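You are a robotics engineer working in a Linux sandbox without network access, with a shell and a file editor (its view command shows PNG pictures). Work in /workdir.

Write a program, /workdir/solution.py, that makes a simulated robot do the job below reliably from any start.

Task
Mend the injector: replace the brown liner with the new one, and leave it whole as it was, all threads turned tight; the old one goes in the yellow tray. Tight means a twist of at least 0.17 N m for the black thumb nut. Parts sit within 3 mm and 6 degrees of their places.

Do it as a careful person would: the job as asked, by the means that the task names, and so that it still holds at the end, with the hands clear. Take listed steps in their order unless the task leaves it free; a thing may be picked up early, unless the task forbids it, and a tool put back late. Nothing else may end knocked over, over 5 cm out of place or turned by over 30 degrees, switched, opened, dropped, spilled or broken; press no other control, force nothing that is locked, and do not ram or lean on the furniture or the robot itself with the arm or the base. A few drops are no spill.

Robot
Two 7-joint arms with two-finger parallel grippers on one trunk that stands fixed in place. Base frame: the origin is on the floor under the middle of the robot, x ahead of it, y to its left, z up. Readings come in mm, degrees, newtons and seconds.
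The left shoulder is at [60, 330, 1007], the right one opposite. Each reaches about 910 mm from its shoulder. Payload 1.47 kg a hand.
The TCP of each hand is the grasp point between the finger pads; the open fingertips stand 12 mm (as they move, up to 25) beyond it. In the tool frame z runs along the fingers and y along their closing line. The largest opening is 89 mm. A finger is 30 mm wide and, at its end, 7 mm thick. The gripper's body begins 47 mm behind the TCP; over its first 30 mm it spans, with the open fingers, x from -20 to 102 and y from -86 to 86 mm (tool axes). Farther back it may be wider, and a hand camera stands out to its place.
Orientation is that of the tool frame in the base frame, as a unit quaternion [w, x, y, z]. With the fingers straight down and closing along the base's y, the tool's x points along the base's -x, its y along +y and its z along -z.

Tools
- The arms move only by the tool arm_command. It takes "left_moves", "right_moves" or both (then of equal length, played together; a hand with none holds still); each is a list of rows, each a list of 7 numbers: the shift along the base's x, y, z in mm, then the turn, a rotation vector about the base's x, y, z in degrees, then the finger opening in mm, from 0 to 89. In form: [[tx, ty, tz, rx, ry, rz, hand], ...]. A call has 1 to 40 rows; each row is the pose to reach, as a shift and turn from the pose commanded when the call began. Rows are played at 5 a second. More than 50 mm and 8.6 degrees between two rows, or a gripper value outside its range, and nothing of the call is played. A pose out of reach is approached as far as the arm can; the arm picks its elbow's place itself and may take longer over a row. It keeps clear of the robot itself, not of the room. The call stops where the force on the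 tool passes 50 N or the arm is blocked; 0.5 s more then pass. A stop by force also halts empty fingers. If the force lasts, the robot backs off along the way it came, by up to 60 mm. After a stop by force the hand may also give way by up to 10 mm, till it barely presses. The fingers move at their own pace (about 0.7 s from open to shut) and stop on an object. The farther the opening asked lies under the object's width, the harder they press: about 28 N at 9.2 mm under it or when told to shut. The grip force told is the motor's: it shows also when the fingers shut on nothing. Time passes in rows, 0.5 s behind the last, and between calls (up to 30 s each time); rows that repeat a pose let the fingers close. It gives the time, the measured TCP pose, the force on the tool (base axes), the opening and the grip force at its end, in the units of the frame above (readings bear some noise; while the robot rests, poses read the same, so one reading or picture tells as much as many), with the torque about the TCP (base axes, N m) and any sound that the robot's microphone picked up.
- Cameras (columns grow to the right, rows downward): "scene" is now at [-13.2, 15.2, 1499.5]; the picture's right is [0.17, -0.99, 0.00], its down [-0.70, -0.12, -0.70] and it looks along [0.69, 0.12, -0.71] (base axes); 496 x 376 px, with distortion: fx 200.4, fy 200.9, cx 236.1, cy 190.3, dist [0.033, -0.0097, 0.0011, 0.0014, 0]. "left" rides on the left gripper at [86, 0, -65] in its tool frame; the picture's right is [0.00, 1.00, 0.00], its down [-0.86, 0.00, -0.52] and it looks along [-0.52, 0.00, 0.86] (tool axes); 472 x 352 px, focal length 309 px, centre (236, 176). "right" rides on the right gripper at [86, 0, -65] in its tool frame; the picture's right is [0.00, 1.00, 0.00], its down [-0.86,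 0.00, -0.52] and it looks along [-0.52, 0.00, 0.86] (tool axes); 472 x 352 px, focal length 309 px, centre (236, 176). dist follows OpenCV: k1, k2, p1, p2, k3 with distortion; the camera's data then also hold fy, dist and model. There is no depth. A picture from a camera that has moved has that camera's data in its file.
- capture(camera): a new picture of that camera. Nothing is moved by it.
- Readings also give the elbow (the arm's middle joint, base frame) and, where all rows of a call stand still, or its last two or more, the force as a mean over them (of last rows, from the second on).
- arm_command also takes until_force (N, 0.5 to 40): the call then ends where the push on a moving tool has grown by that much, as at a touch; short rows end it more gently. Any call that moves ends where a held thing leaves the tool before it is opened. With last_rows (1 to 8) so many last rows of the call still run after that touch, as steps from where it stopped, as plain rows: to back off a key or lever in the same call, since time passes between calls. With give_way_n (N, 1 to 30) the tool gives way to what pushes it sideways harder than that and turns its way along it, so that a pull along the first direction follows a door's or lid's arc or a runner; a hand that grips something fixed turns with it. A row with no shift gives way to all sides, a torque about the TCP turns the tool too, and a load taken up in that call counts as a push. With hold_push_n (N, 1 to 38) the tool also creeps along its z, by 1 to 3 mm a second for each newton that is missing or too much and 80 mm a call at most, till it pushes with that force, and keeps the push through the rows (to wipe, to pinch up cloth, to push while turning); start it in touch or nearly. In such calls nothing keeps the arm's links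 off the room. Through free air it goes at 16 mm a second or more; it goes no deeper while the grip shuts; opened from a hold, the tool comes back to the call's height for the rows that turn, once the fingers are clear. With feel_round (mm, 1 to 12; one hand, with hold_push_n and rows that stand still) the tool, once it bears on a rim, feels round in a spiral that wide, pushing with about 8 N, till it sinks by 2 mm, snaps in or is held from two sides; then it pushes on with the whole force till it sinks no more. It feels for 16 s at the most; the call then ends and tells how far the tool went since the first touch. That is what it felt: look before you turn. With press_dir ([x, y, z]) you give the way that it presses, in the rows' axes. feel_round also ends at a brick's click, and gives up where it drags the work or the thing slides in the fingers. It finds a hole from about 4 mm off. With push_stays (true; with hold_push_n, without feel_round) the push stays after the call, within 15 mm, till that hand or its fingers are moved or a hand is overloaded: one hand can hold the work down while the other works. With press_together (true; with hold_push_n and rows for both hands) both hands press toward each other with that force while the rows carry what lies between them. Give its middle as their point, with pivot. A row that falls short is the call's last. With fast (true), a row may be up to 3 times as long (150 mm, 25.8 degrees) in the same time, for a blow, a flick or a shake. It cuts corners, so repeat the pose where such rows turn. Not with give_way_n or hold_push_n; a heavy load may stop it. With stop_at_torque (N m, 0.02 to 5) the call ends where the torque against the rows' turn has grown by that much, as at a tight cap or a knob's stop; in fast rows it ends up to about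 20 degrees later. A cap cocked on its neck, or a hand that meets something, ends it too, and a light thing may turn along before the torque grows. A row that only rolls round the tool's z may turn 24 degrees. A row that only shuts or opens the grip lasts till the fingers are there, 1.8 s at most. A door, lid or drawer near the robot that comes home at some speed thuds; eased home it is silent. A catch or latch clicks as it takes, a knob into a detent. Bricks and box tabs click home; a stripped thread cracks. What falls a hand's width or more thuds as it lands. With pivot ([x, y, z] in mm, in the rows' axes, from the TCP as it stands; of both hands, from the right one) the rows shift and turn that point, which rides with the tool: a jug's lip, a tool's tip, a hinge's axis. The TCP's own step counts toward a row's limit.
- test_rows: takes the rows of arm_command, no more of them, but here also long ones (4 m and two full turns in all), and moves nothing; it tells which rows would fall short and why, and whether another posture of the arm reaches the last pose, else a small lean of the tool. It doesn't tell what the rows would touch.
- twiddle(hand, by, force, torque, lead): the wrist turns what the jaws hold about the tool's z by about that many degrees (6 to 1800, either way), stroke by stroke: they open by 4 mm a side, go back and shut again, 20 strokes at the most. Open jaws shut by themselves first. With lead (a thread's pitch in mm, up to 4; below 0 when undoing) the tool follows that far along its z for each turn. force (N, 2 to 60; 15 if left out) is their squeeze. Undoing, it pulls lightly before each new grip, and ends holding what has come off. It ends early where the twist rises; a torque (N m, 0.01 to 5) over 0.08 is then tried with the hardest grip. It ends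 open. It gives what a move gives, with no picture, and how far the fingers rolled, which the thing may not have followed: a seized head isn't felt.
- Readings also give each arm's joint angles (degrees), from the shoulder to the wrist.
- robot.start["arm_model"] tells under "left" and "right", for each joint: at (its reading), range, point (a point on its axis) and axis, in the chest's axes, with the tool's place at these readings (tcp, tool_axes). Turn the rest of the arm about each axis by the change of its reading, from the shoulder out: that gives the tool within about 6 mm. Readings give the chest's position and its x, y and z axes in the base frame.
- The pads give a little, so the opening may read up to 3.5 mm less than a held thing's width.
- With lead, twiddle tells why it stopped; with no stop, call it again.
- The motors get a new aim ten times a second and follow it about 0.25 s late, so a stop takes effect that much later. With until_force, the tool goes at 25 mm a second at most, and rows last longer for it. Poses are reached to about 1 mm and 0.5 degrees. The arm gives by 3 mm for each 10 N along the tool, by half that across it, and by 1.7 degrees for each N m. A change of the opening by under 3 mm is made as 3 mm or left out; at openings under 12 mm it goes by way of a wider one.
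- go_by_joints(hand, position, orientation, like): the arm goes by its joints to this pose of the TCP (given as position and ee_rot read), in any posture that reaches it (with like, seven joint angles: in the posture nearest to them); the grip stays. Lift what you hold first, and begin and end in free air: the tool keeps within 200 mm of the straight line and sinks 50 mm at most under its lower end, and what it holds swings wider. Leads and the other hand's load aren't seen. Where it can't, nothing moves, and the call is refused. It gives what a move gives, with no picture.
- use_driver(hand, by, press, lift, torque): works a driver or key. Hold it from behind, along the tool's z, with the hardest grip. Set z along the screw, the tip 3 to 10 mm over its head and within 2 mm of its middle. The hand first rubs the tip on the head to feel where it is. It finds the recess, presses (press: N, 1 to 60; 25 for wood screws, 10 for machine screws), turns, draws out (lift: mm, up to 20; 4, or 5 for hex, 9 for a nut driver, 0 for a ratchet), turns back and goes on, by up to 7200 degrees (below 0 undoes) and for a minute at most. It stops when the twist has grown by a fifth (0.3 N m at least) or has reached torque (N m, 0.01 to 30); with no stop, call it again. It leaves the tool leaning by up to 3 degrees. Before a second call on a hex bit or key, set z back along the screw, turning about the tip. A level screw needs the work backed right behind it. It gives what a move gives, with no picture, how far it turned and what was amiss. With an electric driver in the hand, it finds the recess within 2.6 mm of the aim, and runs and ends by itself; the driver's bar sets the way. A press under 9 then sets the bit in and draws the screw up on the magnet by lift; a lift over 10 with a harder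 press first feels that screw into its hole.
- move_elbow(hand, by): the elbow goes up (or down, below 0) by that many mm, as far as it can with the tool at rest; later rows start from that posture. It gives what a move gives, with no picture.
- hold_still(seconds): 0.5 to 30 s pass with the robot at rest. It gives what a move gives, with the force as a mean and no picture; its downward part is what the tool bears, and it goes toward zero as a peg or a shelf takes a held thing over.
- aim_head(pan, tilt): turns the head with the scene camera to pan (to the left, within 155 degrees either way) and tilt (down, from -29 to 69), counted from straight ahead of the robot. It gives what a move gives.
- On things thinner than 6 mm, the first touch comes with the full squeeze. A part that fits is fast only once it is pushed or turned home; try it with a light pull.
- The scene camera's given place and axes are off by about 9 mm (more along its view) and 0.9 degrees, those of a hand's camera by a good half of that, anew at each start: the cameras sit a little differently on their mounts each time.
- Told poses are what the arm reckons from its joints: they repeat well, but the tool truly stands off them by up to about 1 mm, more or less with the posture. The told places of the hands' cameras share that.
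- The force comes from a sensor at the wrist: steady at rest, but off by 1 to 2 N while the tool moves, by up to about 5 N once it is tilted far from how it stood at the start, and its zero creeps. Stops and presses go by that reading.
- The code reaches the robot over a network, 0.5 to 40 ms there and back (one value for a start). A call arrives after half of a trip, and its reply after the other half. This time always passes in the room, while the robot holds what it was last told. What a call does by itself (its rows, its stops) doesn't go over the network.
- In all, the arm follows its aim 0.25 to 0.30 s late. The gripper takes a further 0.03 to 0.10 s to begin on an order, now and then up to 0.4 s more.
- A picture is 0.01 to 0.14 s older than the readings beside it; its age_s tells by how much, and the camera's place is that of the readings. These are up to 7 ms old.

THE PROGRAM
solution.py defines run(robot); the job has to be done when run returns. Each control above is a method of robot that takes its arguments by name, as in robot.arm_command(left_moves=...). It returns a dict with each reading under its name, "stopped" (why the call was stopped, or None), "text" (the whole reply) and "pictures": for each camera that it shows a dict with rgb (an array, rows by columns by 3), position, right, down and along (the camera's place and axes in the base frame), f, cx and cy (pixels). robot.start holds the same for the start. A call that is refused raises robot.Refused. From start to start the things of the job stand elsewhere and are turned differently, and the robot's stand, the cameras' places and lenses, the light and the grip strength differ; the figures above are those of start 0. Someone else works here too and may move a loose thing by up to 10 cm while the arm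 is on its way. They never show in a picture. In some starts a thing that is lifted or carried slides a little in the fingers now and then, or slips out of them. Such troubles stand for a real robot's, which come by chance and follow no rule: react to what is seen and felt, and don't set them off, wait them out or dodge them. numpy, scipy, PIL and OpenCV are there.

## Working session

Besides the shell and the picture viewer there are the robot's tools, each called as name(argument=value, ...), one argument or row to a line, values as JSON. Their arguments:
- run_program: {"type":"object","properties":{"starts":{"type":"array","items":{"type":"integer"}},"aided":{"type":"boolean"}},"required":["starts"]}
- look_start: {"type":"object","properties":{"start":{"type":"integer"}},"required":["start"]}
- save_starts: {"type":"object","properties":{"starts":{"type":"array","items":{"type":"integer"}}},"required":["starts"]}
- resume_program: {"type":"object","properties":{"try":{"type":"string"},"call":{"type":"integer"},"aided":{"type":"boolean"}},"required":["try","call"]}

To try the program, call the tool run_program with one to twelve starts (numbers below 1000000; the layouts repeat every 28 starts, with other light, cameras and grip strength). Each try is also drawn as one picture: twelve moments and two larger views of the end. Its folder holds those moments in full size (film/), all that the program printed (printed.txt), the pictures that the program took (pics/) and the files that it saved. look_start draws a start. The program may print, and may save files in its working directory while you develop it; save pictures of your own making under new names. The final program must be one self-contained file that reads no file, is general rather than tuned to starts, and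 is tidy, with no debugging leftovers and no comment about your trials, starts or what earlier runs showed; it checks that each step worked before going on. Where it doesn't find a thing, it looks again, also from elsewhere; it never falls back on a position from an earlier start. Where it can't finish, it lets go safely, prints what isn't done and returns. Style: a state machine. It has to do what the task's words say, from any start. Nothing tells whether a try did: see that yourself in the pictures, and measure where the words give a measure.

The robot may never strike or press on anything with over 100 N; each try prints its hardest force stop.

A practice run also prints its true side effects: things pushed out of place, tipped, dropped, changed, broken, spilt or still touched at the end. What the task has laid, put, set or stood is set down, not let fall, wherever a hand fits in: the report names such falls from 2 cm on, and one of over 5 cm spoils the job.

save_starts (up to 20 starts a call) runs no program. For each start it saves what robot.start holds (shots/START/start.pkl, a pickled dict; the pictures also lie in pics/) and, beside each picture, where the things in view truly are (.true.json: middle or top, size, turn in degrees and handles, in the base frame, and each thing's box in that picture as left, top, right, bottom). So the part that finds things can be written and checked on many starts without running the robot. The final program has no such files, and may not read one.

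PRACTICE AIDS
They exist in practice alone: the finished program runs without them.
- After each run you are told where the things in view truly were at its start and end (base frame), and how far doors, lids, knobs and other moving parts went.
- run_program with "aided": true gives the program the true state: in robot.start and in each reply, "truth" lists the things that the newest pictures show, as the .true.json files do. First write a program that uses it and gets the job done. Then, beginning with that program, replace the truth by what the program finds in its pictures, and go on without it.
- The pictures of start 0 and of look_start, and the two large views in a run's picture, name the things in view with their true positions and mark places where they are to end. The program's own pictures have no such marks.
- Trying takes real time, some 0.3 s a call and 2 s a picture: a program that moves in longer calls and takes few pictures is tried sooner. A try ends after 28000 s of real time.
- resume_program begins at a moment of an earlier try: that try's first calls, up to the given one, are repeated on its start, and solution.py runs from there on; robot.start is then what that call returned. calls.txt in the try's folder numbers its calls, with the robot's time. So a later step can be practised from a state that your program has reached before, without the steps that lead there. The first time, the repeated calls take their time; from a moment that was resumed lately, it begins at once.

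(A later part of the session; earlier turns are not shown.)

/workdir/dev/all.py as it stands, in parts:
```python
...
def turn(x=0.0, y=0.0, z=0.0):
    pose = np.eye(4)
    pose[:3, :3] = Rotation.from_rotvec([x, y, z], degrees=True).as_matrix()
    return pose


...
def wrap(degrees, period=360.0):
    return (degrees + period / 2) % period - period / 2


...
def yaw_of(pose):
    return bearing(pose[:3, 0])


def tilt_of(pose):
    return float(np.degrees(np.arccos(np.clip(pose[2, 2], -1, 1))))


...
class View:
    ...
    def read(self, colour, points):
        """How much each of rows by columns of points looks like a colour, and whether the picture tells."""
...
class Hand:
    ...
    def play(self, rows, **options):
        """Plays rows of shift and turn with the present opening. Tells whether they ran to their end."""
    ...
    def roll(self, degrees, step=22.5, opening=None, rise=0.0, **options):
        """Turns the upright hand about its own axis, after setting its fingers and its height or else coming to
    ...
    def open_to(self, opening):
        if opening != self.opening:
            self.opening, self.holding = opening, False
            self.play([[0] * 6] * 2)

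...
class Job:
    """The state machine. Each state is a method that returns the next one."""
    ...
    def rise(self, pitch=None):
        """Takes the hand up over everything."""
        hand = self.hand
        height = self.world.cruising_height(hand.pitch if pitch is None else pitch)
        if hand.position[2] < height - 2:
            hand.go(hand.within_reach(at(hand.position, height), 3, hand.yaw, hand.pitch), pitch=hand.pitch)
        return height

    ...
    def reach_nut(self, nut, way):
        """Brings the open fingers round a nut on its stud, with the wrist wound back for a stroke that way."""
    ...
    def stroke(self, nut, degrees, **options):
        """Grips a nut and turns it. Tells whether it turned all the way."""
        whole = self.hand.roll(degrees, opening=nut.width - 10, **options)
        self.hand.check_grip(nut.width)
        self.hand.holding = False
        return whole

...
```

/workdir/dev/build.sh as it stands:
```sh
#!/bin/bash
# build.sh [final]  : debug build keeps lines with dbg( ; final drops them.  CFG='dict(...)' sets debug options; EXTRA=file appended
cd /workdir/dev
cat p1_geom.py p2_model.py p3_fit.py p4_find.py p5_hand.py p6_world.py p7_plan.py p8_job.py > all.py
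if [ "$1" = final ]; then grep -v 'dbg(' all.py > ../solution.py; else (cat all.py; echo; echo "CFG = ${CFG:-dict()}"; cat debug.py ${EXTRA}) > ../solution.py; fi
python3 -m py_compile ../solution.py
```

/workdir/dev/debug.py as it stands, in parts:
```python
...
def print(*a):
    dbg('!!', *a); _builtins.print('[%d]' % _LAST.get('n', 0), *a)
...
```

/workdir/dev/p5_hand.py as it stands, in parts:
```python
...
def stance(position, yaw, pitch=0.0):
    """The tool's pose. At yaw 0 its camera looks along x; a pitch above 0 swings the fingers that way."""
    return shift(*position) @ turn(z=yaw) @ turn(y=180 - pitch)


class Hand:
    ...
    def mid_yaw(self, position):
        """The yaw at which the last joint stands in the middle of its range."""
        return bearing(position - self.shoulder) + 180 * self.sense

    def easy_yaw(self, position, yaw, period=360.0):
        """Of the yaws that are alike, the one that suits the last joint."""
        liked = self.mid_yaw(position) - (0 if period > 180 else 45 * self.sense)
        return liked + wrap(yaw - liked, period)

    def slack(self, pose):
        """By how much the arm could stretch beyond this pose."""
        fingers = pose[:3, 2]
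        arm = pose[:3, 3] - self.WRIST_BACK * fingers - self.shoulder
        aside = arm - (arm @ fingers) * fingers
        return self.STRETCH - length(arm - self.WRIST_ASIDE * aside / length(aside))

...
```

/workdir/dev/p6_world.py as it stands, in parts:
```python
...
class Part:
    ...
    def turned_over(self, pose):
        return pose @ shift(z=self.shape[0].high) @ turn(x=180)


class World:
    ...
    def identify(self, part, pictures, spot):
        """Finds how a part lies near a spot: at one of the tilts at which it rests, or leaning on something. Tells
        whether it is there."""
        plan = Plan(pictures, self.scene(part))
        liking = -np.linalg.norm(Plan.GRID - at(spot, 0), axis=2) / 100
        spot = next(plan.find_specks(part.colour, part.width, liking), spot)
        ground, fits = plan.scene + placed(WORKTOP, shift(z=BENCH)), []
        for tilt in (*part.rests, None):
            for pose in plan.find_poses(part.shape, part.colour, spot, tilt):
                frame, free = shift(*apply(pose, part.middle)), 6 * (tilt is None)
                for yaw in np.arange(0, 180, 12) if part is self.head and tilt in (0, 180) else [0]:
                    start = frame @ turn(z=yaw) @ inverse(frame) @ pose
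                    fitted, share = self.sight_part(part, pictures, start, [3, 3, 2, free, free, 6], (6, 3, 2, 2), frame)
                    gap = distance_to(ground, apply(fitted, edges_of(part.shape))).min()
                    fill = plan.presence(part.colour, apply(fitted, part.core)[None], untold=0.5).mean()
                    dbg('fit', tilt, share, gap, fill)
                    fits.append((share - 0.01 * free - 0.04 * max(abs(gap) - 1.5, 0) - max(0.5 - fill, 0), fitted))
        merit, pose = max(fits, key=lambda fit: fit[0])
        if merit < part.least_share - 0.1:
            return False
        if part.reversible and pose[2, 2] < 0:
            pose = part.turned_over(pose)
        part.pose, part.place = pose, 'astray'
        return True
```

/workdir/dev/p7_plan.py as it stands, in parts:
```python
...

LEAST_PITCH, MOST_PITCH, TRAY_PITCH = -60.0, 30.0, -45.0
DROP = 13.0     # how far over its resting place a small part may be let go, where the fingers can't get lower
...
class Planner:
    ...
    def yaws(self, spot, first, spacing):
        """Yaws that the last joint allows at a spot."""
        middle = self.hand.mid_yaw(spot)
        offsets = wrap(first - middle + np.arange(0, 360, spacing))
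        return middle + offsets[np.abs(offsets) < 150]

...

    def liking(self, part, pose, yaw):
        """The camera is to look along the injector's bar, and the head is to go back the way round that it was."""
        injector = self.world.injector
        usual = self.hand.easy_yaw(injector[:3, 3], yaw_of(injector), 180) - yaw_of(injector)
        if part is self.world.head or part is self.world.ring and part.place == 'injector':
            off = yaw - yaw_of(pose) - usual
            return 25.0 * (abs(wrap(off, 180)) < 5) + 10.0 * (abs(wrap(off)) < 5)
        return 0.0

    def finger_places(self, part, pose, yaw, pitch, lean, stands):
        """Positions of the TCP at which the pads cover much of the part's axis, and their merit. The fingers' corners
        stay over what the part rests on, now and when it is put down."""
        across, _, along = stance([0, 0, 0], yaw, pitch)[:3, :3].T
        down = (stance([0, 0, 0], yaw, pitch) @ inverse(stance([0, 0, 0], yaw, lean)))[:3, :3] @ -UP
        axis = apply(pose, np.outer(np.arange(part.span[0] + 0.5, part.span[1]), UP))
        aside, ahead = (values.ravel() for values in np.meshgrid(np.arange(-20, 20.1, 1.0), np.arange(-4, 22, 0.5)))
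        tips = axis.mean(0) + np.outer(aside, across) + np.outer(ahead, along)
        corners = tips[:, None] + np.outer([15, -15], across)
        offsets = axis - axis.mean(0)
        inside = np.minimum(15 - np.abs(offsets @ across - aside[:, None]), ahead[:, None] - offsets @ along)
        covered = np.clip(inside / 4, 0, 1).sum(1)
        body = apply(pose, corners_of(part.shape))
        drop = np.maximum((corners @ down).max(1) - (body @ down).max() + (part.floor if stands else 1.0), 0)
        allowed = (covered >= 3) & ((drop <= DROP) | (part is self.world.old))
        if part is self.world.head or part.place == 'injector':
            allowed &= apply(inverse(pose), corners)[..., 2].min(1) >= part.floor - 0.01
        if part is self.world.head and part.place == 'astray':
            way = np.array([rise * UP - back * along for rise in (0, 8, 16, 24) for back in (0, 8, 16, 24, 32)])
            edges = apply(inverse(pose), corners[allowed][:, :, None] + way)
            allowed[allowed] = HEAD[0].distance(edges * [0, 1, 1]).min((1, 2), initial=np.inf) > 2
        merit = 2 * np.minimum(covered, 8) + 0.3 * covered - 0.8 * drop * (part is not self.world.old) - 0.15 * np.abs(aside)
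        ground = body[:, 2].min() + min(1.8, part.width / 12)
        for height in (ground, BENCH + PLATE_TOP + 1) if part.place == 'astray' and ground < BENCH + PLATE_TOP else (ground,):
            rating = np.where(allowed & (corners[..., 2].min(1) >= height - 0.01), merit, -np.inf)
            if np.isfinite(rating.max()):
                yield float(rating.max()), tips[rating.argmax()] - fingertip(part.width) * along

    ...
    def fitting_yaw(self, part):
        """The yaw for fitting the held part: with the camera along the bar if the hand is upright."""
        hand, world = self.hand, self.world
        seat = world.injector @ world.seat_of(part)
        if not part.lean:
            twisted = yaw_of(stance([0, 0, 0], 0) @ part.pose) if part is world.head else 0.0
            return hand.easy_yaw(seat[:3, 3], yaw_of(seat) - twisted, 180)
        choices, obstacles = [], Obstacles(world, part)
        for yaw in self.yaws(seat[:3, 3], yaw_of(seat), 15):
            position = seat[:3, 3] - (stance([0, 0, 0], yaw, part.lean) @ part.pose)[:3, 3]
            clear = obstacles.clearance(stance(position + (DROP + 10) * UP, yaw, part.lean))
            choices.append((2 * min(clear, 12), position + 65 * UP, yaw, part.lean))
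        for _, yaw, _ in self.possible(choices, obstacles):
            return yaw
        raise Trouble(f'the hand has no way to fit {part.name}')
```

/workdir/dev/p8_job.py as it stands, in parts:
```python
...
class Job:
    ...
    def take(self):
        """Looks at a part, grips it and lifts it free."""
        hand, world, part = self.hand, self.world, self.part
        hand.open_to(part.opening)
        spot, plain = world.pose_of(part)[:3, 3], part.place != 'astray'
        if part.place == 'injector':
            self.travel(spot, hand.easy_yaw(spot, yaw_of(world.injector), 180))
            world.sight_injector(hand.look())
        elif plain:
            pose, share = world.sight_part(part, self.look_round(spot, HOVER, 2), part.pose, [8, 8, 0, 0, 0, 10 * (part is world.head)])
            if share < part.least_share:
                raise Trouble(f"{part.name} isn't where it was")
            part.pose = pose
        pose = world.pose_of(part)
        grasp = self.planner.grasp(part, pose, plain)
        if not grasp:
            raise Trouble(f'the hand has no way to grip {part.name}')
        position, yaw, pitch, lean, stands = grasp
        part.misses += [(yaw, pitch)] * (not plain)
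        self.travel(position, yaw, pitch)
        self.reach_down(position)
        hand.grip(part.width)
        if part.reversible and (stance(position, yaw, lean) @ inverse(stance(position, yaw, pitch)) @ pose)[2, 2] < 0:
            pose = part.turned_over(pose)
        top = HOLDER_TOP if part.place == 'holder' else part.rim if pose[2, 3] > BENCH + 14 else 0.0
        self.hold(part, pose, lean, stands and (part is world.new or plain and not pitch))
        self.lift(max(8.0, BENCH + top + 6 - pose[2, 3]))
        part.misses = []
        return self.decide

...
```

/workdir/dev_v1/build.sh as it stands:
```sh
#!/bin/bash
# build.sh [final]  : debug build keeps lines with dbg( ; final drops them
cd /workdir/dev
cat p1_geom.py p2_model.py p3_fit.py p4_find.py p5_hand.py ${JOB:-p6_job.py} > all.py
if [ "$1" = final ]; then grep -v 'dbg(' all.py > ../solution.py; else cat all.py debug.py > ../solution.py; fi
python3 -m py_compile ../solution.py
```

```bash
cd /workdir/runs; grep -n "choice\|injector \[[0-9][0-9][0-9]" 020_start41/log.txt | cut -c1-150 | head -30; grep -B12 -A22 "!! fit" 020_start46/log.txt | cut -c1-170
```

```text
5:[24 24s v10] injector [608.9  43.2 750. ] 65.45 tray 0.81 [ 584. -242.  750.] holder 0.78 [582. 202. 750.]
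11:[55 112s v11] choice [519.6  99.9 778.5] 18.44 0.0
18:[97 222s v12] choice [519.9 -50.2 778.8] 72.94 0.0
22:[108 246s v13] choice [608.8  43.4 862.7] 65.61 0.0 0.0 True
25:[112 256s v13] choice [470.   69.8 787.1] 102.62 0.0
29:[122 277s v14] choice [608.9  43.8 852.7] 65.57 0.0 0.0 True
32:[126 287s v14] choice [570.  -70.  776.9] 74.39 0.0
37:[137 307s v15] choice [608.8  43.  858. ] 65.75 30.0 -45.0 False
41:[143 322s v15] choice [ 553.6 -222.6  783.1] 147.49 -45.0
44:[147 326s v16] choice [ 558.8 -212.4  783.1] 132.6 -45.0
51:[163 354s v20] choice [582.1 200.  841.7] 75.0 0.0 -0.0 True
61:[189 394s v24] choice [570.6 -70.6 776.2] 73.97 0.0 -0.0 True
71:[212 434s v28] choice [470.2  69.8 786.7] 282.27 0.0 -0.0 True
81:[236 476s v32] choice [520.1  99.8 779.7] 302.18 0.0 0.0 True
96:[285 598s v38] choice [520.  -50.9 779.7] 49.75 0.0 -0.0 True
[163 366s v20] the new liner holder [-1.9  0.  -0.   0.   0.   0. ] 0.8 115
[164 366s v20] test [754.4 430.4 845.2] -68.24 -20.0 every row is in reach
[164 366s v20] choice [754.4 430.4 845.2] 120.0 -20.0 -20.0 True
[168 375s v20] held [-1.6  0.1 27.2] 6.3 -20.0 True
[169 379s v20] == fit the new liner
[170 379s v20] test [698.1 206.9 922.1] -95.0 -20.0 every row is in reach
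[170 379s v20] choice [698.1 206.9 922.1] 74.09 -20.0
[174 383s v21] the injector [ 0.2  0.1 -0.1] 1.0 203
[174 383s v21] the new liner hand [-0.   0.1 -0.3  0.   0.   0. ] 0.74 23
[180 397s v21] gap -0.06 [-0.2  0.1  1. ]
[184 401s v22] the injector [ 0.1  0.2 -0. ] 0.93 213
[184 401s v22] the new liner injector [-0.1  0.1 -2.3 -0.  -0.  -0. ] 0.41 12
[184 401s v22] !! fit: the new liner isn't seen in its place
[184 401s v22] == recover the new liner
[185 402s v22] == search the new liner
[195 412s v26] again injector 0.81 [0.3 0.2 0. ] -1.0
[195 412s v26] the injector [-0.2  0.   1.1] 0.91 899
[195 412s v26] again tray 0.84 [ 1.2 -5.   0. ] 1.96
[195 412s v26] the tray [-0.2  1.3 -2.1] 0.61 212
[195 412s v26] again rod 0.26 [688. 266. 750.]
[195 412s v26] speck [696. 200. 829.] 0.95 -0.01
[203 424s v30] the injector [-0.3  0.  -0.1] 0.95 800
[203 424s v30] the new liner lost [ 0.1 -0.1 -1.   0.   0.  -0. ] 0.69 85
[203 424s v30] == take the seal ring
[208 430s v32] the seal ring bench [-0.1 -0.1 -0.   0.  -0.  -0. ] 1.0 68
[208 430s v32] choice [640.3  79.6 776.2] 89.12 0.0 -0.0 True
[212 445s v32] held [-0.3 -0.1 22. ] 15.1 -0.0 True
[213 447s v32] == fit the seal ring
[217 451s v33] the injector [ 0.1 -0.3  0. ] 0.95 228
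[217 451s v33] the seal ring hand [ 0.2 -0.   0.3  0.   0.   0. ] 1.0 10
[222 460s v33] gap 0.37 [0.2 0.5 0.4]
[226 464s v34] the injector [-0.   0.1 -0. ] 0.92 262
[226 464s v34] the seal ring injector [-0.1 -0.5 -0.6  0.  -0.  -0. ] 1.0 22
[226 464s v34] == take the head
[231 470s v36] the head bench [-0.3  0.2 -0.   0.  -0.  -0. ] 0.69 351
```

```bash
cd /workdir/runs; for s in 020_start*; do echo -n "$s gaps:"; grep " gap \| pushed \| felt " $s/log.txt | awk '{printf " %s%s", substr($4,1,1), $5}'; echo -n "  twist:"; grep -B1 "the injector" $s/log.txt | grep twist | awk '{printf " %s@%s", $6,$5}'; echo -n " off:"; grep "off after\|snug after" $s/log.txt | awk '{printf " %s", $NF}'; echo; done
```

```text
020_start29 gaps: g0.52 g0.22 g0.57 g-0.11 g7.02 g0.38  twist: 0.32@65.0 0.28@45.0 off: 9 9 9 9
020_start31 gaps: g-0.25 g0.59 g0.79 g0.22 g0.09  twist: 0.35@70.0 0.3@60.0 off: 8 9 9 9
020_start32 gaps: g1.02 g0.06 g0.39 g0.02 g0.27  twist: 0.31@55.0 0.29@35.0 off: 8 8 9 9
020_start34 gaps: g1.1 g0.13 g0.34 g-0.12 g0.23  twist: 0.23@130.0 0.31@55.0 off: 9 9 9 9
020_start35 gaps: g1.04 g0.05 g0.46 g0.13 g0.38  twist: 0.26@135.0 0.24@145.0 off: 8 8 9 9
020_start36 gaps: g19.03 p-0.47 g0.34 g0.41 g0.07 g-0.07  twist: 0.32@55.0 0.23@120.0 off: 8 8 9 9
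020_start38 gaps: g-1.19 g0.14 g0.58 g-0.34 g0.13  twist: 0.26@130.0 0.29@60.0 off: 9 9 9 9
020_start40 gaps: g0.94 g0.28 g0.55 g-0.03 g-0.04  twist: 0.24@120.0 0.3@60.0 off: 9 8 9 9
020_start41 gaps: g1.27 g0.61 g0.9 g-0.24 g-0.01  twist: 0.34@105.0 0.3@125.0 off: 8 9 9 9
020_start43 gaps: g-0.27 g0.3 g0.47 g-0.02 g0.13  twist: 0.25@155.0 0.34@110.0 off: 9 8 9 9
020_start46 gaps: g-0.06 g0.37 g0.44 g-0.03 g-0.03  twist: 0.32@40.0 0.35@75.0 off: 9 8 9 9
020_start47 gaps: g7.77 p1.27 g0.2 g0.68 g0.13 g0.28  twist: 0.28@55.0 0.28@55.0 off: 8 8 9 9
```

```bash
cd /workdir/runs; for s in 34 35 36 38 40 43 41; do echo -n "$s:"; grep "twist\|== tighten" 020_start$s/log.txt | awk '{if ($4=="twist") printf " %d", $6*100; else printf "\n   "}'; echo; done; grep -n "stop_at_torque" 020_start35/trace.txt | tail -3 | cut -c1-330; n=$(grep "== tighten" 020_start35/log.txt | head -1 | sed 's/\[\([0-9]*\).*/\1/'); awk -v n=$n '$1>n+3 && $1<n+16' 020_start35/trace.txt | cut -c1-200
```

```text
34:
    10 6 8 15 10 15 17 14 23 25 22 20 15 14 4 23 26 21 15 6 7 11 22 18 21 23
    7 9 13 15 13 18 17 14 10 17 31
35:
    5 6 13 7 13 21 16 20 26 27 18 14 14 16 26 20 23 12 16 7 18 13 13 15 15 -2 26
    9 5 12 15 14 20 23 20 26 23 18 9 10 21 20 20 20 11 2 10 25 11 12 7 11 1 21 20 24
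36:
    4 4 15 20 8 16 14 16 19 19 32
    6 7 10 13 12 15 18 21 21 23 22 21 11 7 5 27 25 20 18 19 -1 23 25 23
38:
    5 8 15 14 13 15 18 21 12 2 18 23 27 23 26 11 10 15 20 16 17 16 7 11 14 26
    8 6 10 14 13 26 13 10 6 18 20 28
40:
    10 6 14 21 16 17 17 11 14 14 25 23 15 20 16 12 0 22 23 12 14 5 11 24
    9 6 7 16 17 16 17 10 5 13 25 30
43:
    3 5 7 5 7 13 11 16 12 22 20 21 22 12 18 8 10 25 15 12 17 8 13 13 16 20 20 9 1 20 25
    5 10 9 14 17 13 20 21 20 23 25 21 10 2 25 18 20 21 16 10 24 34
41:
    10 8 9 17 15 24 24 20 26 19 19 16 3 15 20 21 14 11 10 10 34
    8 10 13 18 21 20 16 7 2 21 21 26 25 20 17 10 8 16 27 19 25 24 16 0 30
307:310 664.7 arm 15x[   0.     0.    -0.8    0.     0.  -270.    14.4] stop_at_torque=0.12 -> [610.7, 54.4, 868.9] w24.8 g25 F[0.5, 0.7, 2.0] T[-0.02, 0.06, -0.03] J[-2, 39, 38, 86, -26, 63, -120] 
309:312 672.8 arm 15x[   0.     0.    -0.8    0.     0.  -270.    14.4] stop_at_torque=0.12 -> [610.5, 54.5, 868.4] w24.8 g25 F[0.3, 0.4, 0.5] T[-0.01, 0.0, 0.03] J[-2, 40, 38, 86, -26, 63, -120] 
311:314 678.2 arm 15x[   0.     0.    -0.8    0.     0.  -270.    14.4] stop_at_torque=0.12 -> [610.5, 55.2, 869.1] w23.9 g25 F[-0.3, 1.5, 0.0] T[-0.05, 0.03, -0.1] J[34, 34, -9, 87, 6, 60, 122] stopped in row 5 (left hand): the torque grew by the amount asked; the commanded pose is now the measured one
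321 687.0 arm 14x[ -0.2   0.4 -14.4   0.    0.    0.   33.9] until_force=3.0 -> [537.3, 106.8, 869.0] w33.6 g0 F[0.1, 0.3, 0.2] T[-0.04, 0.02, -0.01] J[36, 17, -12, 112, 5, 51, 131] 
322 688.2 arm 3x[ 0.   0.   0.   0.   0.   0.  33.9] -> [537.3, 106.7, 869.1] w33.6 g0 F[0.0, 0.3, 0.0] T[-0.05, 0.01, -0.01] J[36, 17, -12, 112, 5, 51, 131] 
323 689.7 arm 4x[ 0.   0.   0.   0.   0.   0.  14.4] -> [537.4, 106.7, 869.2] w24.8 g26 F[0.2, 0.7, 0.4] T[-0.1, 0.02, -0.02] J[36, 17, -12, 112, 5, 51, 131] 
324 690.8 arm 3x[ 0.   0.   0.   0.   0.  -5.  14.4] -> [537.4, 106.9, 869.2] w24.4 g25 F[0.4, 0.6, -0.2] T[-0.09, 0.06, 0.04] J[36, 17, -12, 112, 5, 51, 126] 
325 692.0 arm 3x[ 0.   0.   0.   0.   0.  -5.  14.4] -> [537.4, 106.9, 869.2] w24.4 g25 F[-1.0, 0.8, 0.8] T[-0.08, 0.13, 0.05] J[35, 17, -11, 112, 5, 51, 122] 
326 693.1 arm 3x[ 0.   0.   0.   0.   0.  -5.  14.4] -> [537.4, 106.9, 869.2] w24.4 g24 F[-1.1, 1.0, 0.8] T[-0.12, 0.11, 0.12] J[34, 17, -10, 112, 4, 51, 117] 
327 694.3 arm 3x[ 0.   0.   0.   0.   0.  -5.  14.4] -> [537.4, 107.0, 869.2] w24.4 g25 F[-0.8, -0.1, -0.1] T[0.03, -0.15, 0.06] J[34, 17, -10, 112, 4, 51, 112] 
328 695.4 arm 3x[ 0.   0.   0.   0.   0.  -5.  14.4] -> [537.5, 107.1, 869.2] w23.9 g25 F[1.0, 0.2, -0.2] T[-0.08, -0.03, 0.12] J[33, 17, -9, 112, 4, 51, 108] 
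329 696.5 arm 3x[ 0.   0.   0.   0.   0.  -5.  14.4] -> [537.6, 107.2, 869.2] w23.9 g25 F[1.9, -0.5, -0.2] T[0.01, -0.01, 0.2] J[33, 17, -8, 112, 3, 51, 103] 
330 697.7 arm 3x[ 0.   0.   0.   0.   0.  -5.  14.4] -> [537.7, 107.3, 869.1] w24.4 g25 F[2.2, -0.6, -0.3] T[0.06, 0.01, 0.15] J[32, 17, -8, 112, 3, 51, 98] 
331 698.8 arm 3x[ 0.   0.   0.   0.   0.  -5.  14.4] -> [537.8, 107.3, 869.1] w24.4 g25 F[1.3, 0.0, -0.2] T[-0.1, -0.15, 0.19] J[32, 17, -7, 112, 3, 51, 93] 
332 699.9 arm 3x[ 0.   0.   0.   0.   0.  -5.  14.4] -> [537.7, 107.6, 869.2] w24.4 g26 F[0.1, 0.7, 0.7] T[0.13, 0.17, 0.25] J[31, 17, -6, 112, 2, 51, 88] 
```

```bash
cd /workdir/dev; cat > x_loose.py <<'EOF'

def _finish(self):
    hand = self.hand
    for nut in self.world.nuts:
        self.part = nut
        self.reach_nut(nut, 1)
        zs = []
        for _ in range(4):
            hand.play([[0] * 6] * 3); zs.append(hand.twist)
        self.stroke(nut, 0)
        out = []
        for k in range(30):
            hand.roll(3)
            out.append(round(100 * (hand.twist - np.mean(zs))))
        _builtins.print('zero', np.round(zs, 2), 'loosening', out)
        hand.open_to(nut.opening); self.rise()
_finish.__name__ = 'finish'
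Job.finish = _finish
EOF
ls ../runs/020_start35/ck* | tail -2; c=$(ls ../runs/020_start35/ck* | tail -1); CFG="dict(resume='$(realpath $c)')" EXTRA=x_loose.py ./build.sh; echo $c
```

```text
../runs/020_start35/ck0353.pkl
../runs/020_start35/ck0391.pkl
../runs/020_start35/ck0391.pkl
```

resume_program(
  try="020_start35",
  call=391,
  aided=true,
)

```text
start 35: the program ran to its end; ended at 873 s after 84 calls; force stops 0; side effects: none; picture: runs/021_start35/film.png
truly, at the start (base frame, mm): injector body middle [573.0, 80.0, 799.0], turned -35.0 degrees; new liner middle [618.0, 262.0, 793.0], turned -97.0 degrees; injector head middle [573.0, 80.0, 844.0], turned -35.0 degrees; black thumb nut middle [536.0, 106.0, 846.0], turned -35.0 degrees; black thumb nut middle [610.0, 54.0, 846.0], turned -35.0 degrees; split scrap top [640.0, -175.0, 754.0], turned -77.0 degrees; yellow tray middle [640.0, -175.0, 762.0], turned -77.0 degrees; liner holder middle [618.0, 262.0, 767.0], turned -97.0 degrees
truly, at the end (base frame, mm): injector body middle [574.0, 81.0, 799.0], turned -36.0 degrees; injector head middle [574.0, 81.0, 844.0], turned -36.0 degrees; black thumb nut middle [537.0, 107.0, 846.0], turned 153.0 degrees; black thumb nut middle [610.0, 54.0, 846.0], turned -120.0 degrees; brown liner middle [654.0, -176.0, 757.0], turned -85.0 degrees; split scrap top [640.0, -175.0, 754.0], turned -77.0 degrees; liner holder middle [618.0, 262.0, 767.0], turned -97.0 degrees; yellow tray middle [640.0, -175.0, 762.0], turned -77.0 degrees; vial cap middle [854.0, -50.0, 782.0], turned -90.0 degrees; sample vial middle [854.0, -50.0, 768.0], turned -90.0 degrees; vial cap middle [854.0, -93.0, 782.0], turned -90.0 degrees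; sample vial middle [854.0, -93.0, 768.0], turned -90.0 degrees; injector leaflet middle [908.0, 213.0, 883.0], turned -93.0 degrees; preparation rack middle [890.0, -100.0, 761.0], turned -90.0 degrees; vial cap middle [897.0, -107.0, 782.0], turned -90.0 degrees; sample vial middle [897.0, -107.0, 768.0], turned -90.0 degrees
zero [-0. -0. -0. -0.] loosening [-22, -13, -3, -6, -6, -21, -18, -25, -17, -21, -13, -11, -13, -8, -9, -9, -7, -5, -5, -3, -4, -2, -5, -2, -2, -2, -2, 1, -2, 2]
zero [-0. -0. -0. -0.] loosening [-18, -10, -10, -11, -8, -18, -22, -22, -20, -23, -16, -13, -15, -11, -14, -9, -8, -12, -6, -6, -6, -3, -3, -7, -3, -2, -5, -2, 0, -1]
real time 125 s
```

```bash
cd /workdir/dev; python3 - <<'EOF'
p='p7_plan.py'; s=open(p).read()
old=s[s.index("    def liking("):s.index("    def finger_places(")]
new='''    def liking(self, part, pose, yaw):
        """The camera is to look along the injector's bar, and the head is to go back the way round that it was."""
        injector = self.world.injector
        if part is self.world.head or part is self.world.ring and part.place == 'injector':
            along = abs(wrap(yaw - yaw_of(pose), 180)) < 5
            fitting = wrap(yaw - yaw_of(pose) + yaw_of(injector) - self.hand.mid_yaw(injector[:3, 3]))
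            return 25.0 * along + 50.0 * (tilt_of(pose) < 15 and abs(fitting) < ROLL_RANGE - 10)
        return 0.0

'''
s=s.replace(old,new)
s=s.replace("return middle + offsets[np.abs(offsets) < 150]","return middle + offsets[np.abs(offsets) < ROLL_RANGE]")
s=s.replace("LEAST_PITCH, MOST_PITCH, TRAY_PITCH = -60.0, 30.0, -45.0","LEAST_PITCH, MOST_PITCH, TRAY_PITCH, ROLL_RANGE = -60.0, 30.0, -45.0, 150.0")
old="""        if not part.lean:
            twisted = yaw_of(stance([0, 0, 0], 0) @ part.pose) if part is world.head else 0.0
            return hand.easy_yaw(seat[:3, 3], yaw_of(seat) - twisted, 180)
"""
new="""        if part is world.head:
            first = yaw_of(seat) - yaw_of(stance([0, 0, 0], 0) @ part.pose)
            return self.yaws(seat[:3, 3], first, 180)[0]
        if not part.lean:
            return hand.easy_yaw(seat[:3, 3], yaw_of(seat))
"""
assert old in s; s=s.replace(old,new); open(p,'w').write(s)
p='p5_hand.py'; s=open(p).read()
old=s[s.index("    def easy_yaw("):s.index("    def slack(")]
new='''    def easy_yaw(self, position, yaw):
        """Of a yaw and its opposite, the one that suits the last joint."""
        liked = self.mid_yaw(position) - 45 * self.sense
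        return liked + wrap(yaw - liked, 180)

'''
s=s.replace(old,new); open(p,'w').write(s)
p='p8_job.py'; s=open(p).read()
s=s.replace("hand.easy_yaw(spot, yaw_of(world.injector), 180)","hand.easy_yaw(spot, yaw_of(world.injector))"); open(p,'w').write(s)
p='p6_world.py'; s=open(p).read()
old="""            pose = part.turned_over(pose)
        part.pose, part.place = pose, 'astray'
"""
new="""            pose = part.turned_over(pose)
        if pose[:3, 0] @ part.pose[:3, 0] < 0:
            pose = pose @ turn(z=180)
        part.pose, part.place = pose, 'astray'
"""
assert old in s; s=s.replace(old,new); open(p,'w').write(s)
EOF
grep -n "easy_yaw" p*.py; grep -A14 "!! take" ../runs/020_start40/log.txt | cut -c1-150;  grep "found\|held\|choice" ../runs/020_start40/log.txt | tail -12 | cut -c1-150
```

```text
p5_hand.py:75:    def easy_yaw(self, position, yaw):
p7_plan.py:177:            return hand.easy_yaw(seat[:3, 3], yaw_of(seat))
p8_job.py:358:            self.travel(spot, hand.easy_yaw(spot, yaw_of(world.injector)))
[223 465s v28] !! take: the fingers shut to 11.6 mm instead of 22.0
[223 465s v28] == recover the head
[225 468s v28] == search the head
[235 479s v32] again injector 0.71 [2.  0.2 0. ] 1.56
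[235 479s v32] the injector [-1.   2.  -1.5] 0.95 769
[235 479s v32] again tray 0.73 [ 3.8 15.9  0. ] -2.67
[235 479s v32] the tray [ 1.6 16.8 -1.2] 0.49 98
[235 479s v32] again rod 0.17 [484.  76. 750.]
[235 479s v32] speck [714.  36. 774.] 0.58 -0.1
[243 490s v36] speck [714.  36. 774.] 0.54 -0.0
[243 490s v36] the head lost [-0.1 -0.8  0.2  0.   0.  -1.9] 0.77 768
[243 490s v36] fit 0 0.77 0.41 0.49
[243 490s v36] the head lost [-0.  -0.8 -0.1  0.   0.   2.2] 0.29 286
[243 490s v36] fit 0 0.29 0.17 0.51
[243 490s v36] the head lost [-0.1 -0.9 -0.  -0.   0.  -2.9] 0.27 276
[244 490s v36] choice [709.5  34.3 790.8] 180.69 -40.0 -40.0 True
[250 510s v38] choice [709.9  34.1 790.8] 180.76 -40.0 -40.0 True
[254 522s v38] held [-7.7  0.4 17. ] 22.8 -40.0 False
[256 524s v38] choice [655.   99.9 790.6] 181.53 -40.0
[282 566s v46] found the head bench [659.9  99.5 768. ] 0.0 0.0
[282 566s v46] choice [659.9  99.5 786.7] 271.65 0.0 0.0 True
[287 587s v48] choice [659.7  99.4 786.7] 271.76 0.0 0.0 True
[293 604s v48] held [ 0.1 -0.5 14.2] 22.8 0.0 True
[313 634s v52] choice [609.7  19.8 779.7] 171.61 0.0 0.0 True
[317 647s v52] held [ 0.3 -0.5 16.5] 24.8 0.0 True
[361 753s v58] choice [509.7 -60.2 779.7] 57.13 0.0 0.0 True
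[365 764s v58] held [ 0.1  0.1 16. ] 24.8 0.0 True
```

```bash
cd /workdir/dev; CFG="dict(drops=[(2,'park'),(2,'fit')], rows=(2,16), cap=1800)" ./build.sh; cat > sum.sh <<'EOF'
#!/bin/bash
# sum.sh RUN : drops, finds and troubles of each start
for d in /workdir/runs/$1_start*; do echo "${d##*start}: $(grep 'DROP\|found\|!!' $d/log.txt | sed 's/^\[\([0-9]*\) [0-9]*s v\([0-9]*\)\]/\1v\2/; s/the //g; s/it slipped out of fingers/slip/' | cut -c1-110 | tr '\n' '|')"; done
EOF
chmod +x sum.sh
```

```text
(no output)
```

run_program(
  starts=[56,58,59,61,63,65,67,69,70,75,77,81],
  aided=true,
)

```text
start 56: the program ran to its end; ended at 877 s after 437 calls; force stops 0; side effects: none; picture: runs/022_start56/film.png
truly, at the start (base frame, mm): injector body middle [670.0, 250.0, 799.0], turned -100.0 degrees; new liner middle [742.0, 424.0, 793.0], turned -76.0 degrees; injector head middle [670.0, 250.0, 844.0], turned -100.0 degrees; black thumb nut middle [678.0, 294.0, 846.0], turned -100.0 degrees; black thumb nut middle [662.0, 206.0, 846.0], turned -100.0 degrees; split scrap top [714.0, 18.0, 754.0], turned -89.0 degrees; yellow tray middle [714.0, 18.0, 762.0], turned -89.0 degrees; liner holder middle [742.0, 424.0, 767.0], turned -76.0 degrees
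truly, at the end (base frame, mm): injector body middle [669.0, 251.0, 799.0], turned -100.0 degrees; injector head middle [669.0, 250.0, 844.0], turned -100.0 degrees; black thumb nut middle [677.0, 295.0, 846.0], turned 36.0 degrees; black thumb nut middle [661.0, 206.0, 846.0], turned -73.0 degrees; brown liner middle [725.0, 11.0, 757.0], turned -116.0 degrees; split scrap top [714.0, 18.0, 754.0], turned -89.0 degrees
[111] park: it slipped out of the fingers
[236] fit: it slipped out of the fingers
[437] The injector is mended.
real time 877 s

start 58: the program ran to its end; ended at 897 s after 438 calls; force stops 0; side effects: none; picture: runs/022_start58/film.png
truly, at the start (base frame, mm): injector body middle [733.0, 204.0, 799.0], turned -91.0 degrees; new liner middle [681.0, 358.0, 793.0], turned -94.0 degrees; injector head middle [733.0, 204.0, 844.0], turned -91.0 degrees; black thumb nut middle [733.0, 249.0, 846.0], turned -91.0 degrees; black thumb nut middle [732.0, 159.0, 846.0], turned -91.0 degrees; split scrap top [645.0, -85.0, 754.0], turned -84.0 degrees; yellow tray middle [645.0, -85.0, 762.0], turned -84.0 degrees; liner holder middle [681.0, 358.0, 767.0], turned -94.0 degrees
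truly, at the end (base frame, mm): injector body middle [732.0, 205.0, 799.0], turned -91.0 degrees; injector head middle [732.0, 204.0, 844.0], turned -91.0 degrees; black thumb nut middle [733.0, 250.0, 846.0], turned -90.0 degrees; black thumb nut middle [731.0, 160.0, 846.0], turned -93.0 degrees; split scrap top [646.0, -86.0, 754.0], turned -84.0 degrees; liner holder middle [681.0, 358.0, 767.0], turned -94.0 degrees
[113] park: it slipped out of the fingers
[244] fit: it slipped out of the fingers
[438] The injector is mended.
real time 844 s

start 59: the program ran to its end; ended at 869 s after 448 calls; force stops 0; side effects: none; picture: runs/022_start59/film.png
truly, at the start (base frame, mm): injector body middle [567.0, 81.0, 799.0], turned -83.0 degrees; new liner middle [683.0, 311.0, 793.0], turned -95.0 degrees; injector head middle [567.0, 81.0, 844.0], turned -83.0 degrees; black thumb nut middle [561.0, 125.0, 846.0], turned -83.0 degrees; black thumb nut middle [572.0, 36.0, 846.0], turned -83.0 degrees; split scrap top [643.0, -134.0, 754.0], turned -94.0 degrees; yellow tray middle [643.0, -134.0, 762.0], turned -94.0 degrees
truly, at the end (base frame, mm): injector body middle [567.0, 81.0, 799.0], turned -83.0 degrees; injector head middle [567.0, 81.0, 844.0], turned -83.0 degrees; black thumb nut middle [561.0, 126.0, 846.0], turned 77.0 degrees; black thumb nut middle [572.0, 36.0, 846.0], turned -64.0 degrees; brown liner middle [656.0, -136.0, 757.0], turned 81.0 degrees; split scrap top [643.0, -135.0, 754.0], turned -94.0 degrees; liner holder middle [683.0, 311.0, 767.0], turned -95.0 degrees
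[114] park: it slipped out of the fingers
[206] take: the fingers shut to 6.0 mm instead of 15.7
[266] fit: it slipped out of the fingers
[448] The injector is mended.
real time 886 s

start 61: the program ran to its end; ended at 1156 s after 617 calls; force stops 0; side effects: none; picture: runs/022_start61/film.png
truly, at the start (base frame, mm): injector body middle [549.0, 16.0, 799.0], turned -120.0 degrees; new liner middle [631.0, 223.0, 793.0], turned -82.0 degrees; injector head middle [549.0, 16.0, 844.0], turned -120.0 degrees; black thumb nut middle [571.0, 55.0, 846.0], turned -120.0 degrees; black thumb nut middle [526.0, -23.0, 846.0], turned -120.0 degrees; split scrap top [642.0, -209.0, 754.0], turned -83.0 degrees; yellow tray middle [642.0, -209.0, 762.0], turned -83.0 degrees; liner holder middle [631.0, 223.0, 767.0], turned -82.0 degrees
truly, at the end (base frame, mm): injector body middle [549.0, 16.0, 799.0], turned -121.0 degrees; new liner middle [549.0, 16.0, 805.0], turned -99.0 degrees; graphite seal ring middle [548.0, 16.0, 830.0], turned -120.0 degrees; injector head middle [661.0, -10.0, 768.0], turned -117.0 degrees; black thumb nut middle [621.0, 120.0, 760.0], turned 137.0 degrees; black thumb nut middle [560.0, 150.0, 760.0], turned 164.0 degrees; brown liner middle [656.0, -210.0, 757.0], turned -88.0 degrees; split scrap top [642.0, -210.0, 754.0], turned -83.0 degrees; liner holder middle [632.0, 223.0, 767.0], turned -82.0 degrees
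[111] park: it slipped out of the fingers
[255] take: the head isn't where it was
[279] take: the head isn't where it was
[303] take: the head isn't where it was
[327] take: the head isn't where it was
[351] take: the head isn't where it was
[375] take: the head isn't where it was
[399] take: the head isn't where it was
[423] take: the head isn't where it was
[447] take: the head isn't where it was
[471] take: the head isn't where it was
[495] take: the head isn't where it was
[519] take: the head isn't where it was
[543] take: the head isn't where it was
[567] take: the head isn't where it was
[591] take: the head isn't where it was
[615] take: the head isn't where it was
[617] Not done: the first thumb nut is not in its place; the second thumb nut is not in its place; the head is not in its place; the first thumb nut has not been tightened; the second thumb nut has not been tightened.
real time 1246 s

start 63: the program ran to its end; ended at 1109 s after 582 calls; force stops 0; side effects: none; picture: runs/022_start63/film.png
truly, at the start (base frame, mm): injector body middle [573.0, 80.0, 799.0], turned -35.0 degrees; new liner middle [618.0, 262.0, 793.0], turned -97.0 degrees; injector head middle [573.0, 80.0, 844.0], turned -35.0 degrees; black thumb nut middle [536.0, 106.0, 846.0], turned -35.0 degrees; black thumb nut middle [610.0, 54.0, 846.0], turned -35.0 degrees; split scrap top [640.0, -175.0, 754.0], turned -77.0 degrees; liner holder middle [618.0, 262.0, 767.0], turned -97.0 degrees; yellow tray middle [640.0, -175.0, 762.0], turned -77.0 degrees
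truly, at the end (base frame, mm): injector body middle [573.0, 80.0, 799.0], turned -35.0 degrees; new liner middle [573.0, 80.0, 805.0], turned -41.0 degrees; graphite seal ring middle [574.0, 79.0, 830.0], turned -80.0 degrees; injector head middle [623.0, -27.0, 768.0], turned -125.0 degrees; black thumb nut middle [640.0, 161.0, 760.0], turned -114.0 degrees; black thumb nut middle [540.0, -29.0, 760.0], turned 137.0 degrees; brown liner middle [651.0, -169.0, 757.0], turned 91.0 degrees; split scrap top [640.0, -175.0, 754.0], turned -77.0 degrees; liner holder middle [618.0, 262.0, 767.0], turned -97.0 degrees
[107] park: it slipped out of the fingers
[220] take: the head isn't where it was
[244] take: the head isn't where it was
[268] take: the head isn't where it was
[292] take: the head isn't where it was
[316] take: the head isn't where it was
[340] take: the head isn't where it was
[364] take: the head isn't where it was
[388] take: the head isn't where it was
[412] take: the head isn't where it was
[436] take: the head isn't where it was
[460] take: the head isn't where it was
[484] take: the head isn't where it was
[508] take: the head isn't where it was
[532] take: the head isn't where it was
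[556] take: the head isn't where it was
[580] take: the head isn't where it was
[582] Not done: the first thumb nut is not in its place; the second thumb nut is not in its place; the head is not in its place; the first thumb nut has not been tightened; the second thumb nut has not been tightened.
real time 1254 s

start 65: the program ran to its end; ended at 1197 s after 621 calls; force stops 0; side effects: none; picture: runs/022_start65/film.png
truly, at the start (base frame, mm): injector body middle [576.0, 119.0, 799.0], turned -69.0 degrees; new liner middle [670.0, 362.0, 793.0], turned -82.0 degrees; injector head middle [576.0, 119.0, 844.0], turned -69.0 degrees; black thumb nut middle [560.0, 161.0, 846.0], turned -69.0 degrees; black thumb nut middle [592.0, 77.0, 846.0], turned -69.0 degrees; split scrap top [626.0, -100.0, 754.0], turned -82.0 degrees; yellow tray middle [626.0, -100.0, 762.0], turned -82.0 degrees; liner holder middle [670.0, 362.0, 767.0], turned -82.0 degrees
truly, at the end (base frame, mm): injector body middle [576.0, 120.0, 799.0], turned -69.0 degrees; injector head middle [711.0, 150.0, 768.0], turned -105.0 degrees; black thumb nut middle [661.0, 190.0, 760.0], turned 93.0 degrees; black thumb nut middle [601.0, 262.0, 760.0], turned -51.0 degrees; split scrap top [626.0, -101.0, 754.0], turned -82.0 degrees; liner holder middle [670.0, 362.0, 767.0], turned -82.0 degrees
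[114] park: it slipped out of the fingers
[259] take: the head isn't where it was
[283] take: the head isn't where it was
[307] take: the head isn't where it was
[331] take: the head isn't where it was
[355] take: the head isn't where it was
[379] take: the head isn't where it was
[403] take: the head isn't where it was
[427] take: the head isn't where it was
[451] take: the head isn't where it was
[475] take: the head isn't where it was
[499] take: the head isn't where it was
[523] take: the head isn't where it was
[547] take: the head isn't where it was
[571] take: the head isn't where it was
[595] take: the head isn't where it was
[619] take: the head isn't where it was
[621] Not done: the first thumb nut is not in its place; the second thumb nut is not in its place; the head is not in its place; the first thumb nut has not been tightened; the second thumb nut has not been tightened.
real time 1262 s

start 67: the program ran to its end; ended at 828 s after 427 calls; force stops 0; side effects: none; picture: runs/022_start67/film.png
truly, at the start (base frame, mm): injector body middle [651.0, 209.0, 799.0], turned -142.0 degrees; new liner middle [671.0, 353.0, 793.0], turned -90.0 degrees; injector head middle [651.0, 209.0, 844.0], turned -142.0 degrees; black thumb nut middle [686.0, 237.0, 846.0], turned -142.0 degrees; black thumb nut middle [615.0, 182.0, 846.0], turned -142.0 degrees; split scrap top [683.0, -38.0, 754.0], turned -75.0 degrees; liner holder middle [671.0, 353.0, 767.0], turned -90.0 degrees; yellow tray middle [683.0, -38.0, 762.0], turned -75.0 degrees
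truly, at the end (base frame, mm): injector body middle [651.0, 209.0, 799.0], turned -143.0 degrees; injector head middle [651.0, 210.0, 844.0], turned -143.0 degrees; black thumb nut middle [687.0, 237.0, 846.0], turned -79.0 degrees; black thumb nut middle [615.0, 182.0, 846.0], turned -83.0 degrees; brown liner middle [698.0, -38.0, 757.0], turned -75.0 degrees; split scrap top [684.0, -38.0, 754.0], turned -74.0 degrees; liner holder middle [671.0, 353.0, 767.0], turned -90.0 degrees
[109] park: it slipped out of the fingers
[239] fit: it slipped out of the fingers
[427] The injector is mended.
real time 790 s

start 69: the program ran to its end; ended at 1315 s after 679 calls; force stops 0; side effects: none; picture: runs/022_start69/film.png
truly, at the start (base frame, mm): injector body middle [609.0, 43.0, 799.0], turned -115.0 degrees; new liner middle [582.0, 202.0, 793.0], turned -96.0 degrees; injector head middle [609.0, 43.0, 844.0], turned -115.0 degrees; black thumb nut middle [627.0, 84.0, 846.0], turned -115.0 degrees; black thumb nut middle [590.0, 3.0, 846.0], turned -115.0 degrees; split scrap top [584.0, -238.0, 754.0], turned -115.0 degrees; yellow tray middle [584.0, -238.0, 762.0], turned -115.0 degrees; liner holder middle [582.0, 202.0, 767.0], turned -96.0 degrees
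truly, at the end (base frame, mm): injector body middle [608.0, 43.0, 799.0], turned -115.0 degrees; injector head middle [607.0, 43.0, 844.0], turned -115.0 degrees; black thumb nut middle [627.0, 84.0, 846.0], turned -41.0 degrees; black thumb nut middle [589.0, 3.0, 846.0], turned -109.0 degrees; brown liner middle [592.0, -249.0, 757.0], turned -137.0 degrees; split scrap top [584.0, -239.0, 754.0], turned -115.0 degrees; liner holder middle [582.0, 201.0, 767.0], turned -96.0 degrees
[110] park: it slipped out of the fingers
[221] take: the fingers shut to 6.0 mm instead of 15.7
[437] fit: it slipped out of the fingers
[679] The injector is mended.
real time 1262 s

start 70: the program ran to its end; ended at 537 s after 243 calls; force stops 0; side effects: none; picture: runs/022_start70/film.png
truly, at the start (base frame, mm): injector body middle [661.0, -52.0, 799.0], turned -78.0 degrees; new liner middle [704.0, 227.0, 793.0], turned -102.0 degrees; injector head middle [661.0, -52.0, 844.0], turned -78.0 degrees; black thumb nut middle [652.0, -8.0, 846.0], turned -78.0 degrees; black thumb nut middle [671.0, -96.0, 846.0], turned -78.0 degrees; split scrap top [750.0, -224.0, 754.0], turned -105.0 degrees; liner holder middle [704.0, 227.0, 767.0], turned -102.0 degrees; yellow tray middle [750.0, -224.0, 762.0], turned -105.0 degrees
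truly, at the end (base frame, mm): injector body middle [614.0, -21.0, 799.0], turned -78.0 degrees; graphite seal ring middle [613.0, -21.0, 830.0], turned -78.0 degrees; injector head middle [605.0, 100.0, 779.0], turned 19.0 degrees; black thumb nut middle [656.0, 110.0, 761.0], turned 155.0 degrees; black thumb nut middle [701.0, 81.0, 760.0], turned -177.0 degrees; brown liner middle [614.0, -21.0, 805.0], turned -78.0 degrees; split scrap top [750.0, -224.0, 754.0], turned -105.0 degrees; liner holder middle [704.0, 227.0, 767.0], turned -102.0 degrees
[121] park: it slipped out of the fingers
[240] search: the head isn't found where the hand can get at it
[243] Not done: the first thumb nut is not in its place; the second thumb nut is not in its place; the head is not in its place; the brown liner is not in its place; the new liner is not in its place; the first thumb nut has not been tightened; the second thumb nut has not been tightened.
real time 721 s

start 75: the program ran to its end; ended at 870 s after 426 calls; force stops 0; side effects: none; picture: runs/022_start75/film.png
truly, at the start (base frame, mm): injector body middle [575.0, 40.0, 799.0], turned -97.0 degrees; new liner middle [633.0, 271.0, 793.0], turned -96.0 degrees; injector head middle [575.0, 40.0, 844.0], turned -97.0 degrees; black thumb nut middle [581.0, 85.0, 846.0], turned -97.0 degrees; black thumb nut middle [570.0, -5.0, 846.0], turned -97.0 degrees; split scrap top [609.0, -172.0, 754.0], turned -118.0 degrees; yellow tray middle [609.0, -172.0, 762.0], turned -118.0 degrees; liner holder middle [633.0, 271.0, 767.0], turned -96.0 degrees
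truly, at the end (base frame, mm): injector body middle [575.0, 40.0, 799.0], turned -97.0 degrees; injector head middle [575.0, 39.0, 844.0], turned -97.0 degrees; black thumb nut middle [581.0, 85.0, 846.0], turned 13.0 degrees; black thumb nut middle [570.0, -5.0, 846.0], turned 8.0 degrees; brown liner middle [622.0, -175.0, 757.0], turned 61.0 degrees; split scrap top [609.0, -172.0, 754.0], turned -118.0 degrees; liner holder middle [633.0, 271.0, 767.0], turned -96.0 degrees
[107] park: it slipped out of the fingers
[261] fit: it slipped out of the fingers
[426] The injector is mended.
real time 845 s

start 77: the program ran to its end; ended at 875 s after 420 calls; force stops 0; side effects: none; picture: runs/022_start77/film.png
truly, at the start (base frame, mm): injector body middle [544.0, 206.0, 799.0], turned -117.0 degrees; new liner middle [631.0, 357.0, 793.0], turned -87.0 degrees; injector head middle [544.0, 206.0, 844.0], turned -117.0 degrees; black thumb nut middle [564.0, 246.0, 846.0], turned -117.0 degrees; black thumb nut middle [523.0, 166.0, 846.0], turned -117.0 degrees; split scrap top [608.0, -73.0, 754.0], turned -85.0 degrees; yellow tray middle [608.0, -73.0, 762.0], turned -85.0 degrees; liner holder middle [631.0, 357.0, 767.0], turned -87.0 degrees
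truly, at the end (base frame, mm): injector body middle [543.0, 205.0, 799.0], turned -117.0 degrees; injector head middle [543.0, 205.0, 844.0], turned -117.0 degrees; black thumb nut middle [563.0, 245.0, 846.0], turned -138.0 degrees; black thumb nut middle [522.0, 165.0, 846.0], turned 47.0 degrees; brown liner middle [622.0, -74.0, 757.0], turned -81.0 degrees; split scrap top [608.0, -73.0, 754.0], turned -85.0 degrees; liner holder middle [631.0, 357.0, 767.0], turned -87.0 degrees
[95] park: the second thumb nut didn't come to rest on the bench
[120] park: it slipped out of the fingers
[244] fit: it slipped out of the fingers
[420] The injector is mended.
real time 891 s

start 81: the program ran to its end; ended at 1043 s after 513 calls; force stops 0; side effects: none; picture: runs/022_start81/film.png
truly, at the start (base frame, mm): injector body middle [684.0, 111.0, 799.0], turned -104.0 degrees; new liner middle [660.0, 350.0, 793.0], turned -99.0 degrees; injector head middle [684.0, 111.0, 844.0], turned -104.0 degrees; black thumb nut middle [695.0, 155.0, 846.0], turned -104.0 degrees; black thumb nut middle [673.0, 68.0, 846.0], turned -104.0 degrees; split scrap top [624.0, -88.0, 754.0], turned -99.0 degrees; liner holder middle [660.0, 350.0, 767.0], turned -99.0 degrees; yellow tray middle [624.0, -88.0, 762.0], turned -99.0 degrees
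truly, at the end (base frame, mm): injector body middle [684.0, 111.0, 799.0], turned -104.0 degrees; injector head middle [684.0, 111.0, 844.0], turned -105.0 degrees; black thumb nut middle [695.0, 155.0, 846.0], turned -103.0 degrees; black thumb nut middle [673.0, 68.0, 846.0], turned -79.0 degrees; split scrap top [624.0, -88.0, 754.0], turned -99.0 degrees; liner holder middle [660.0, 350.0, 767.0], turned -99.0 degrees
[113] park: it slipped out of the fingers
[275] fit: it slipped out of the fingers
[513] The injector is mended.
real time 1067 s
```

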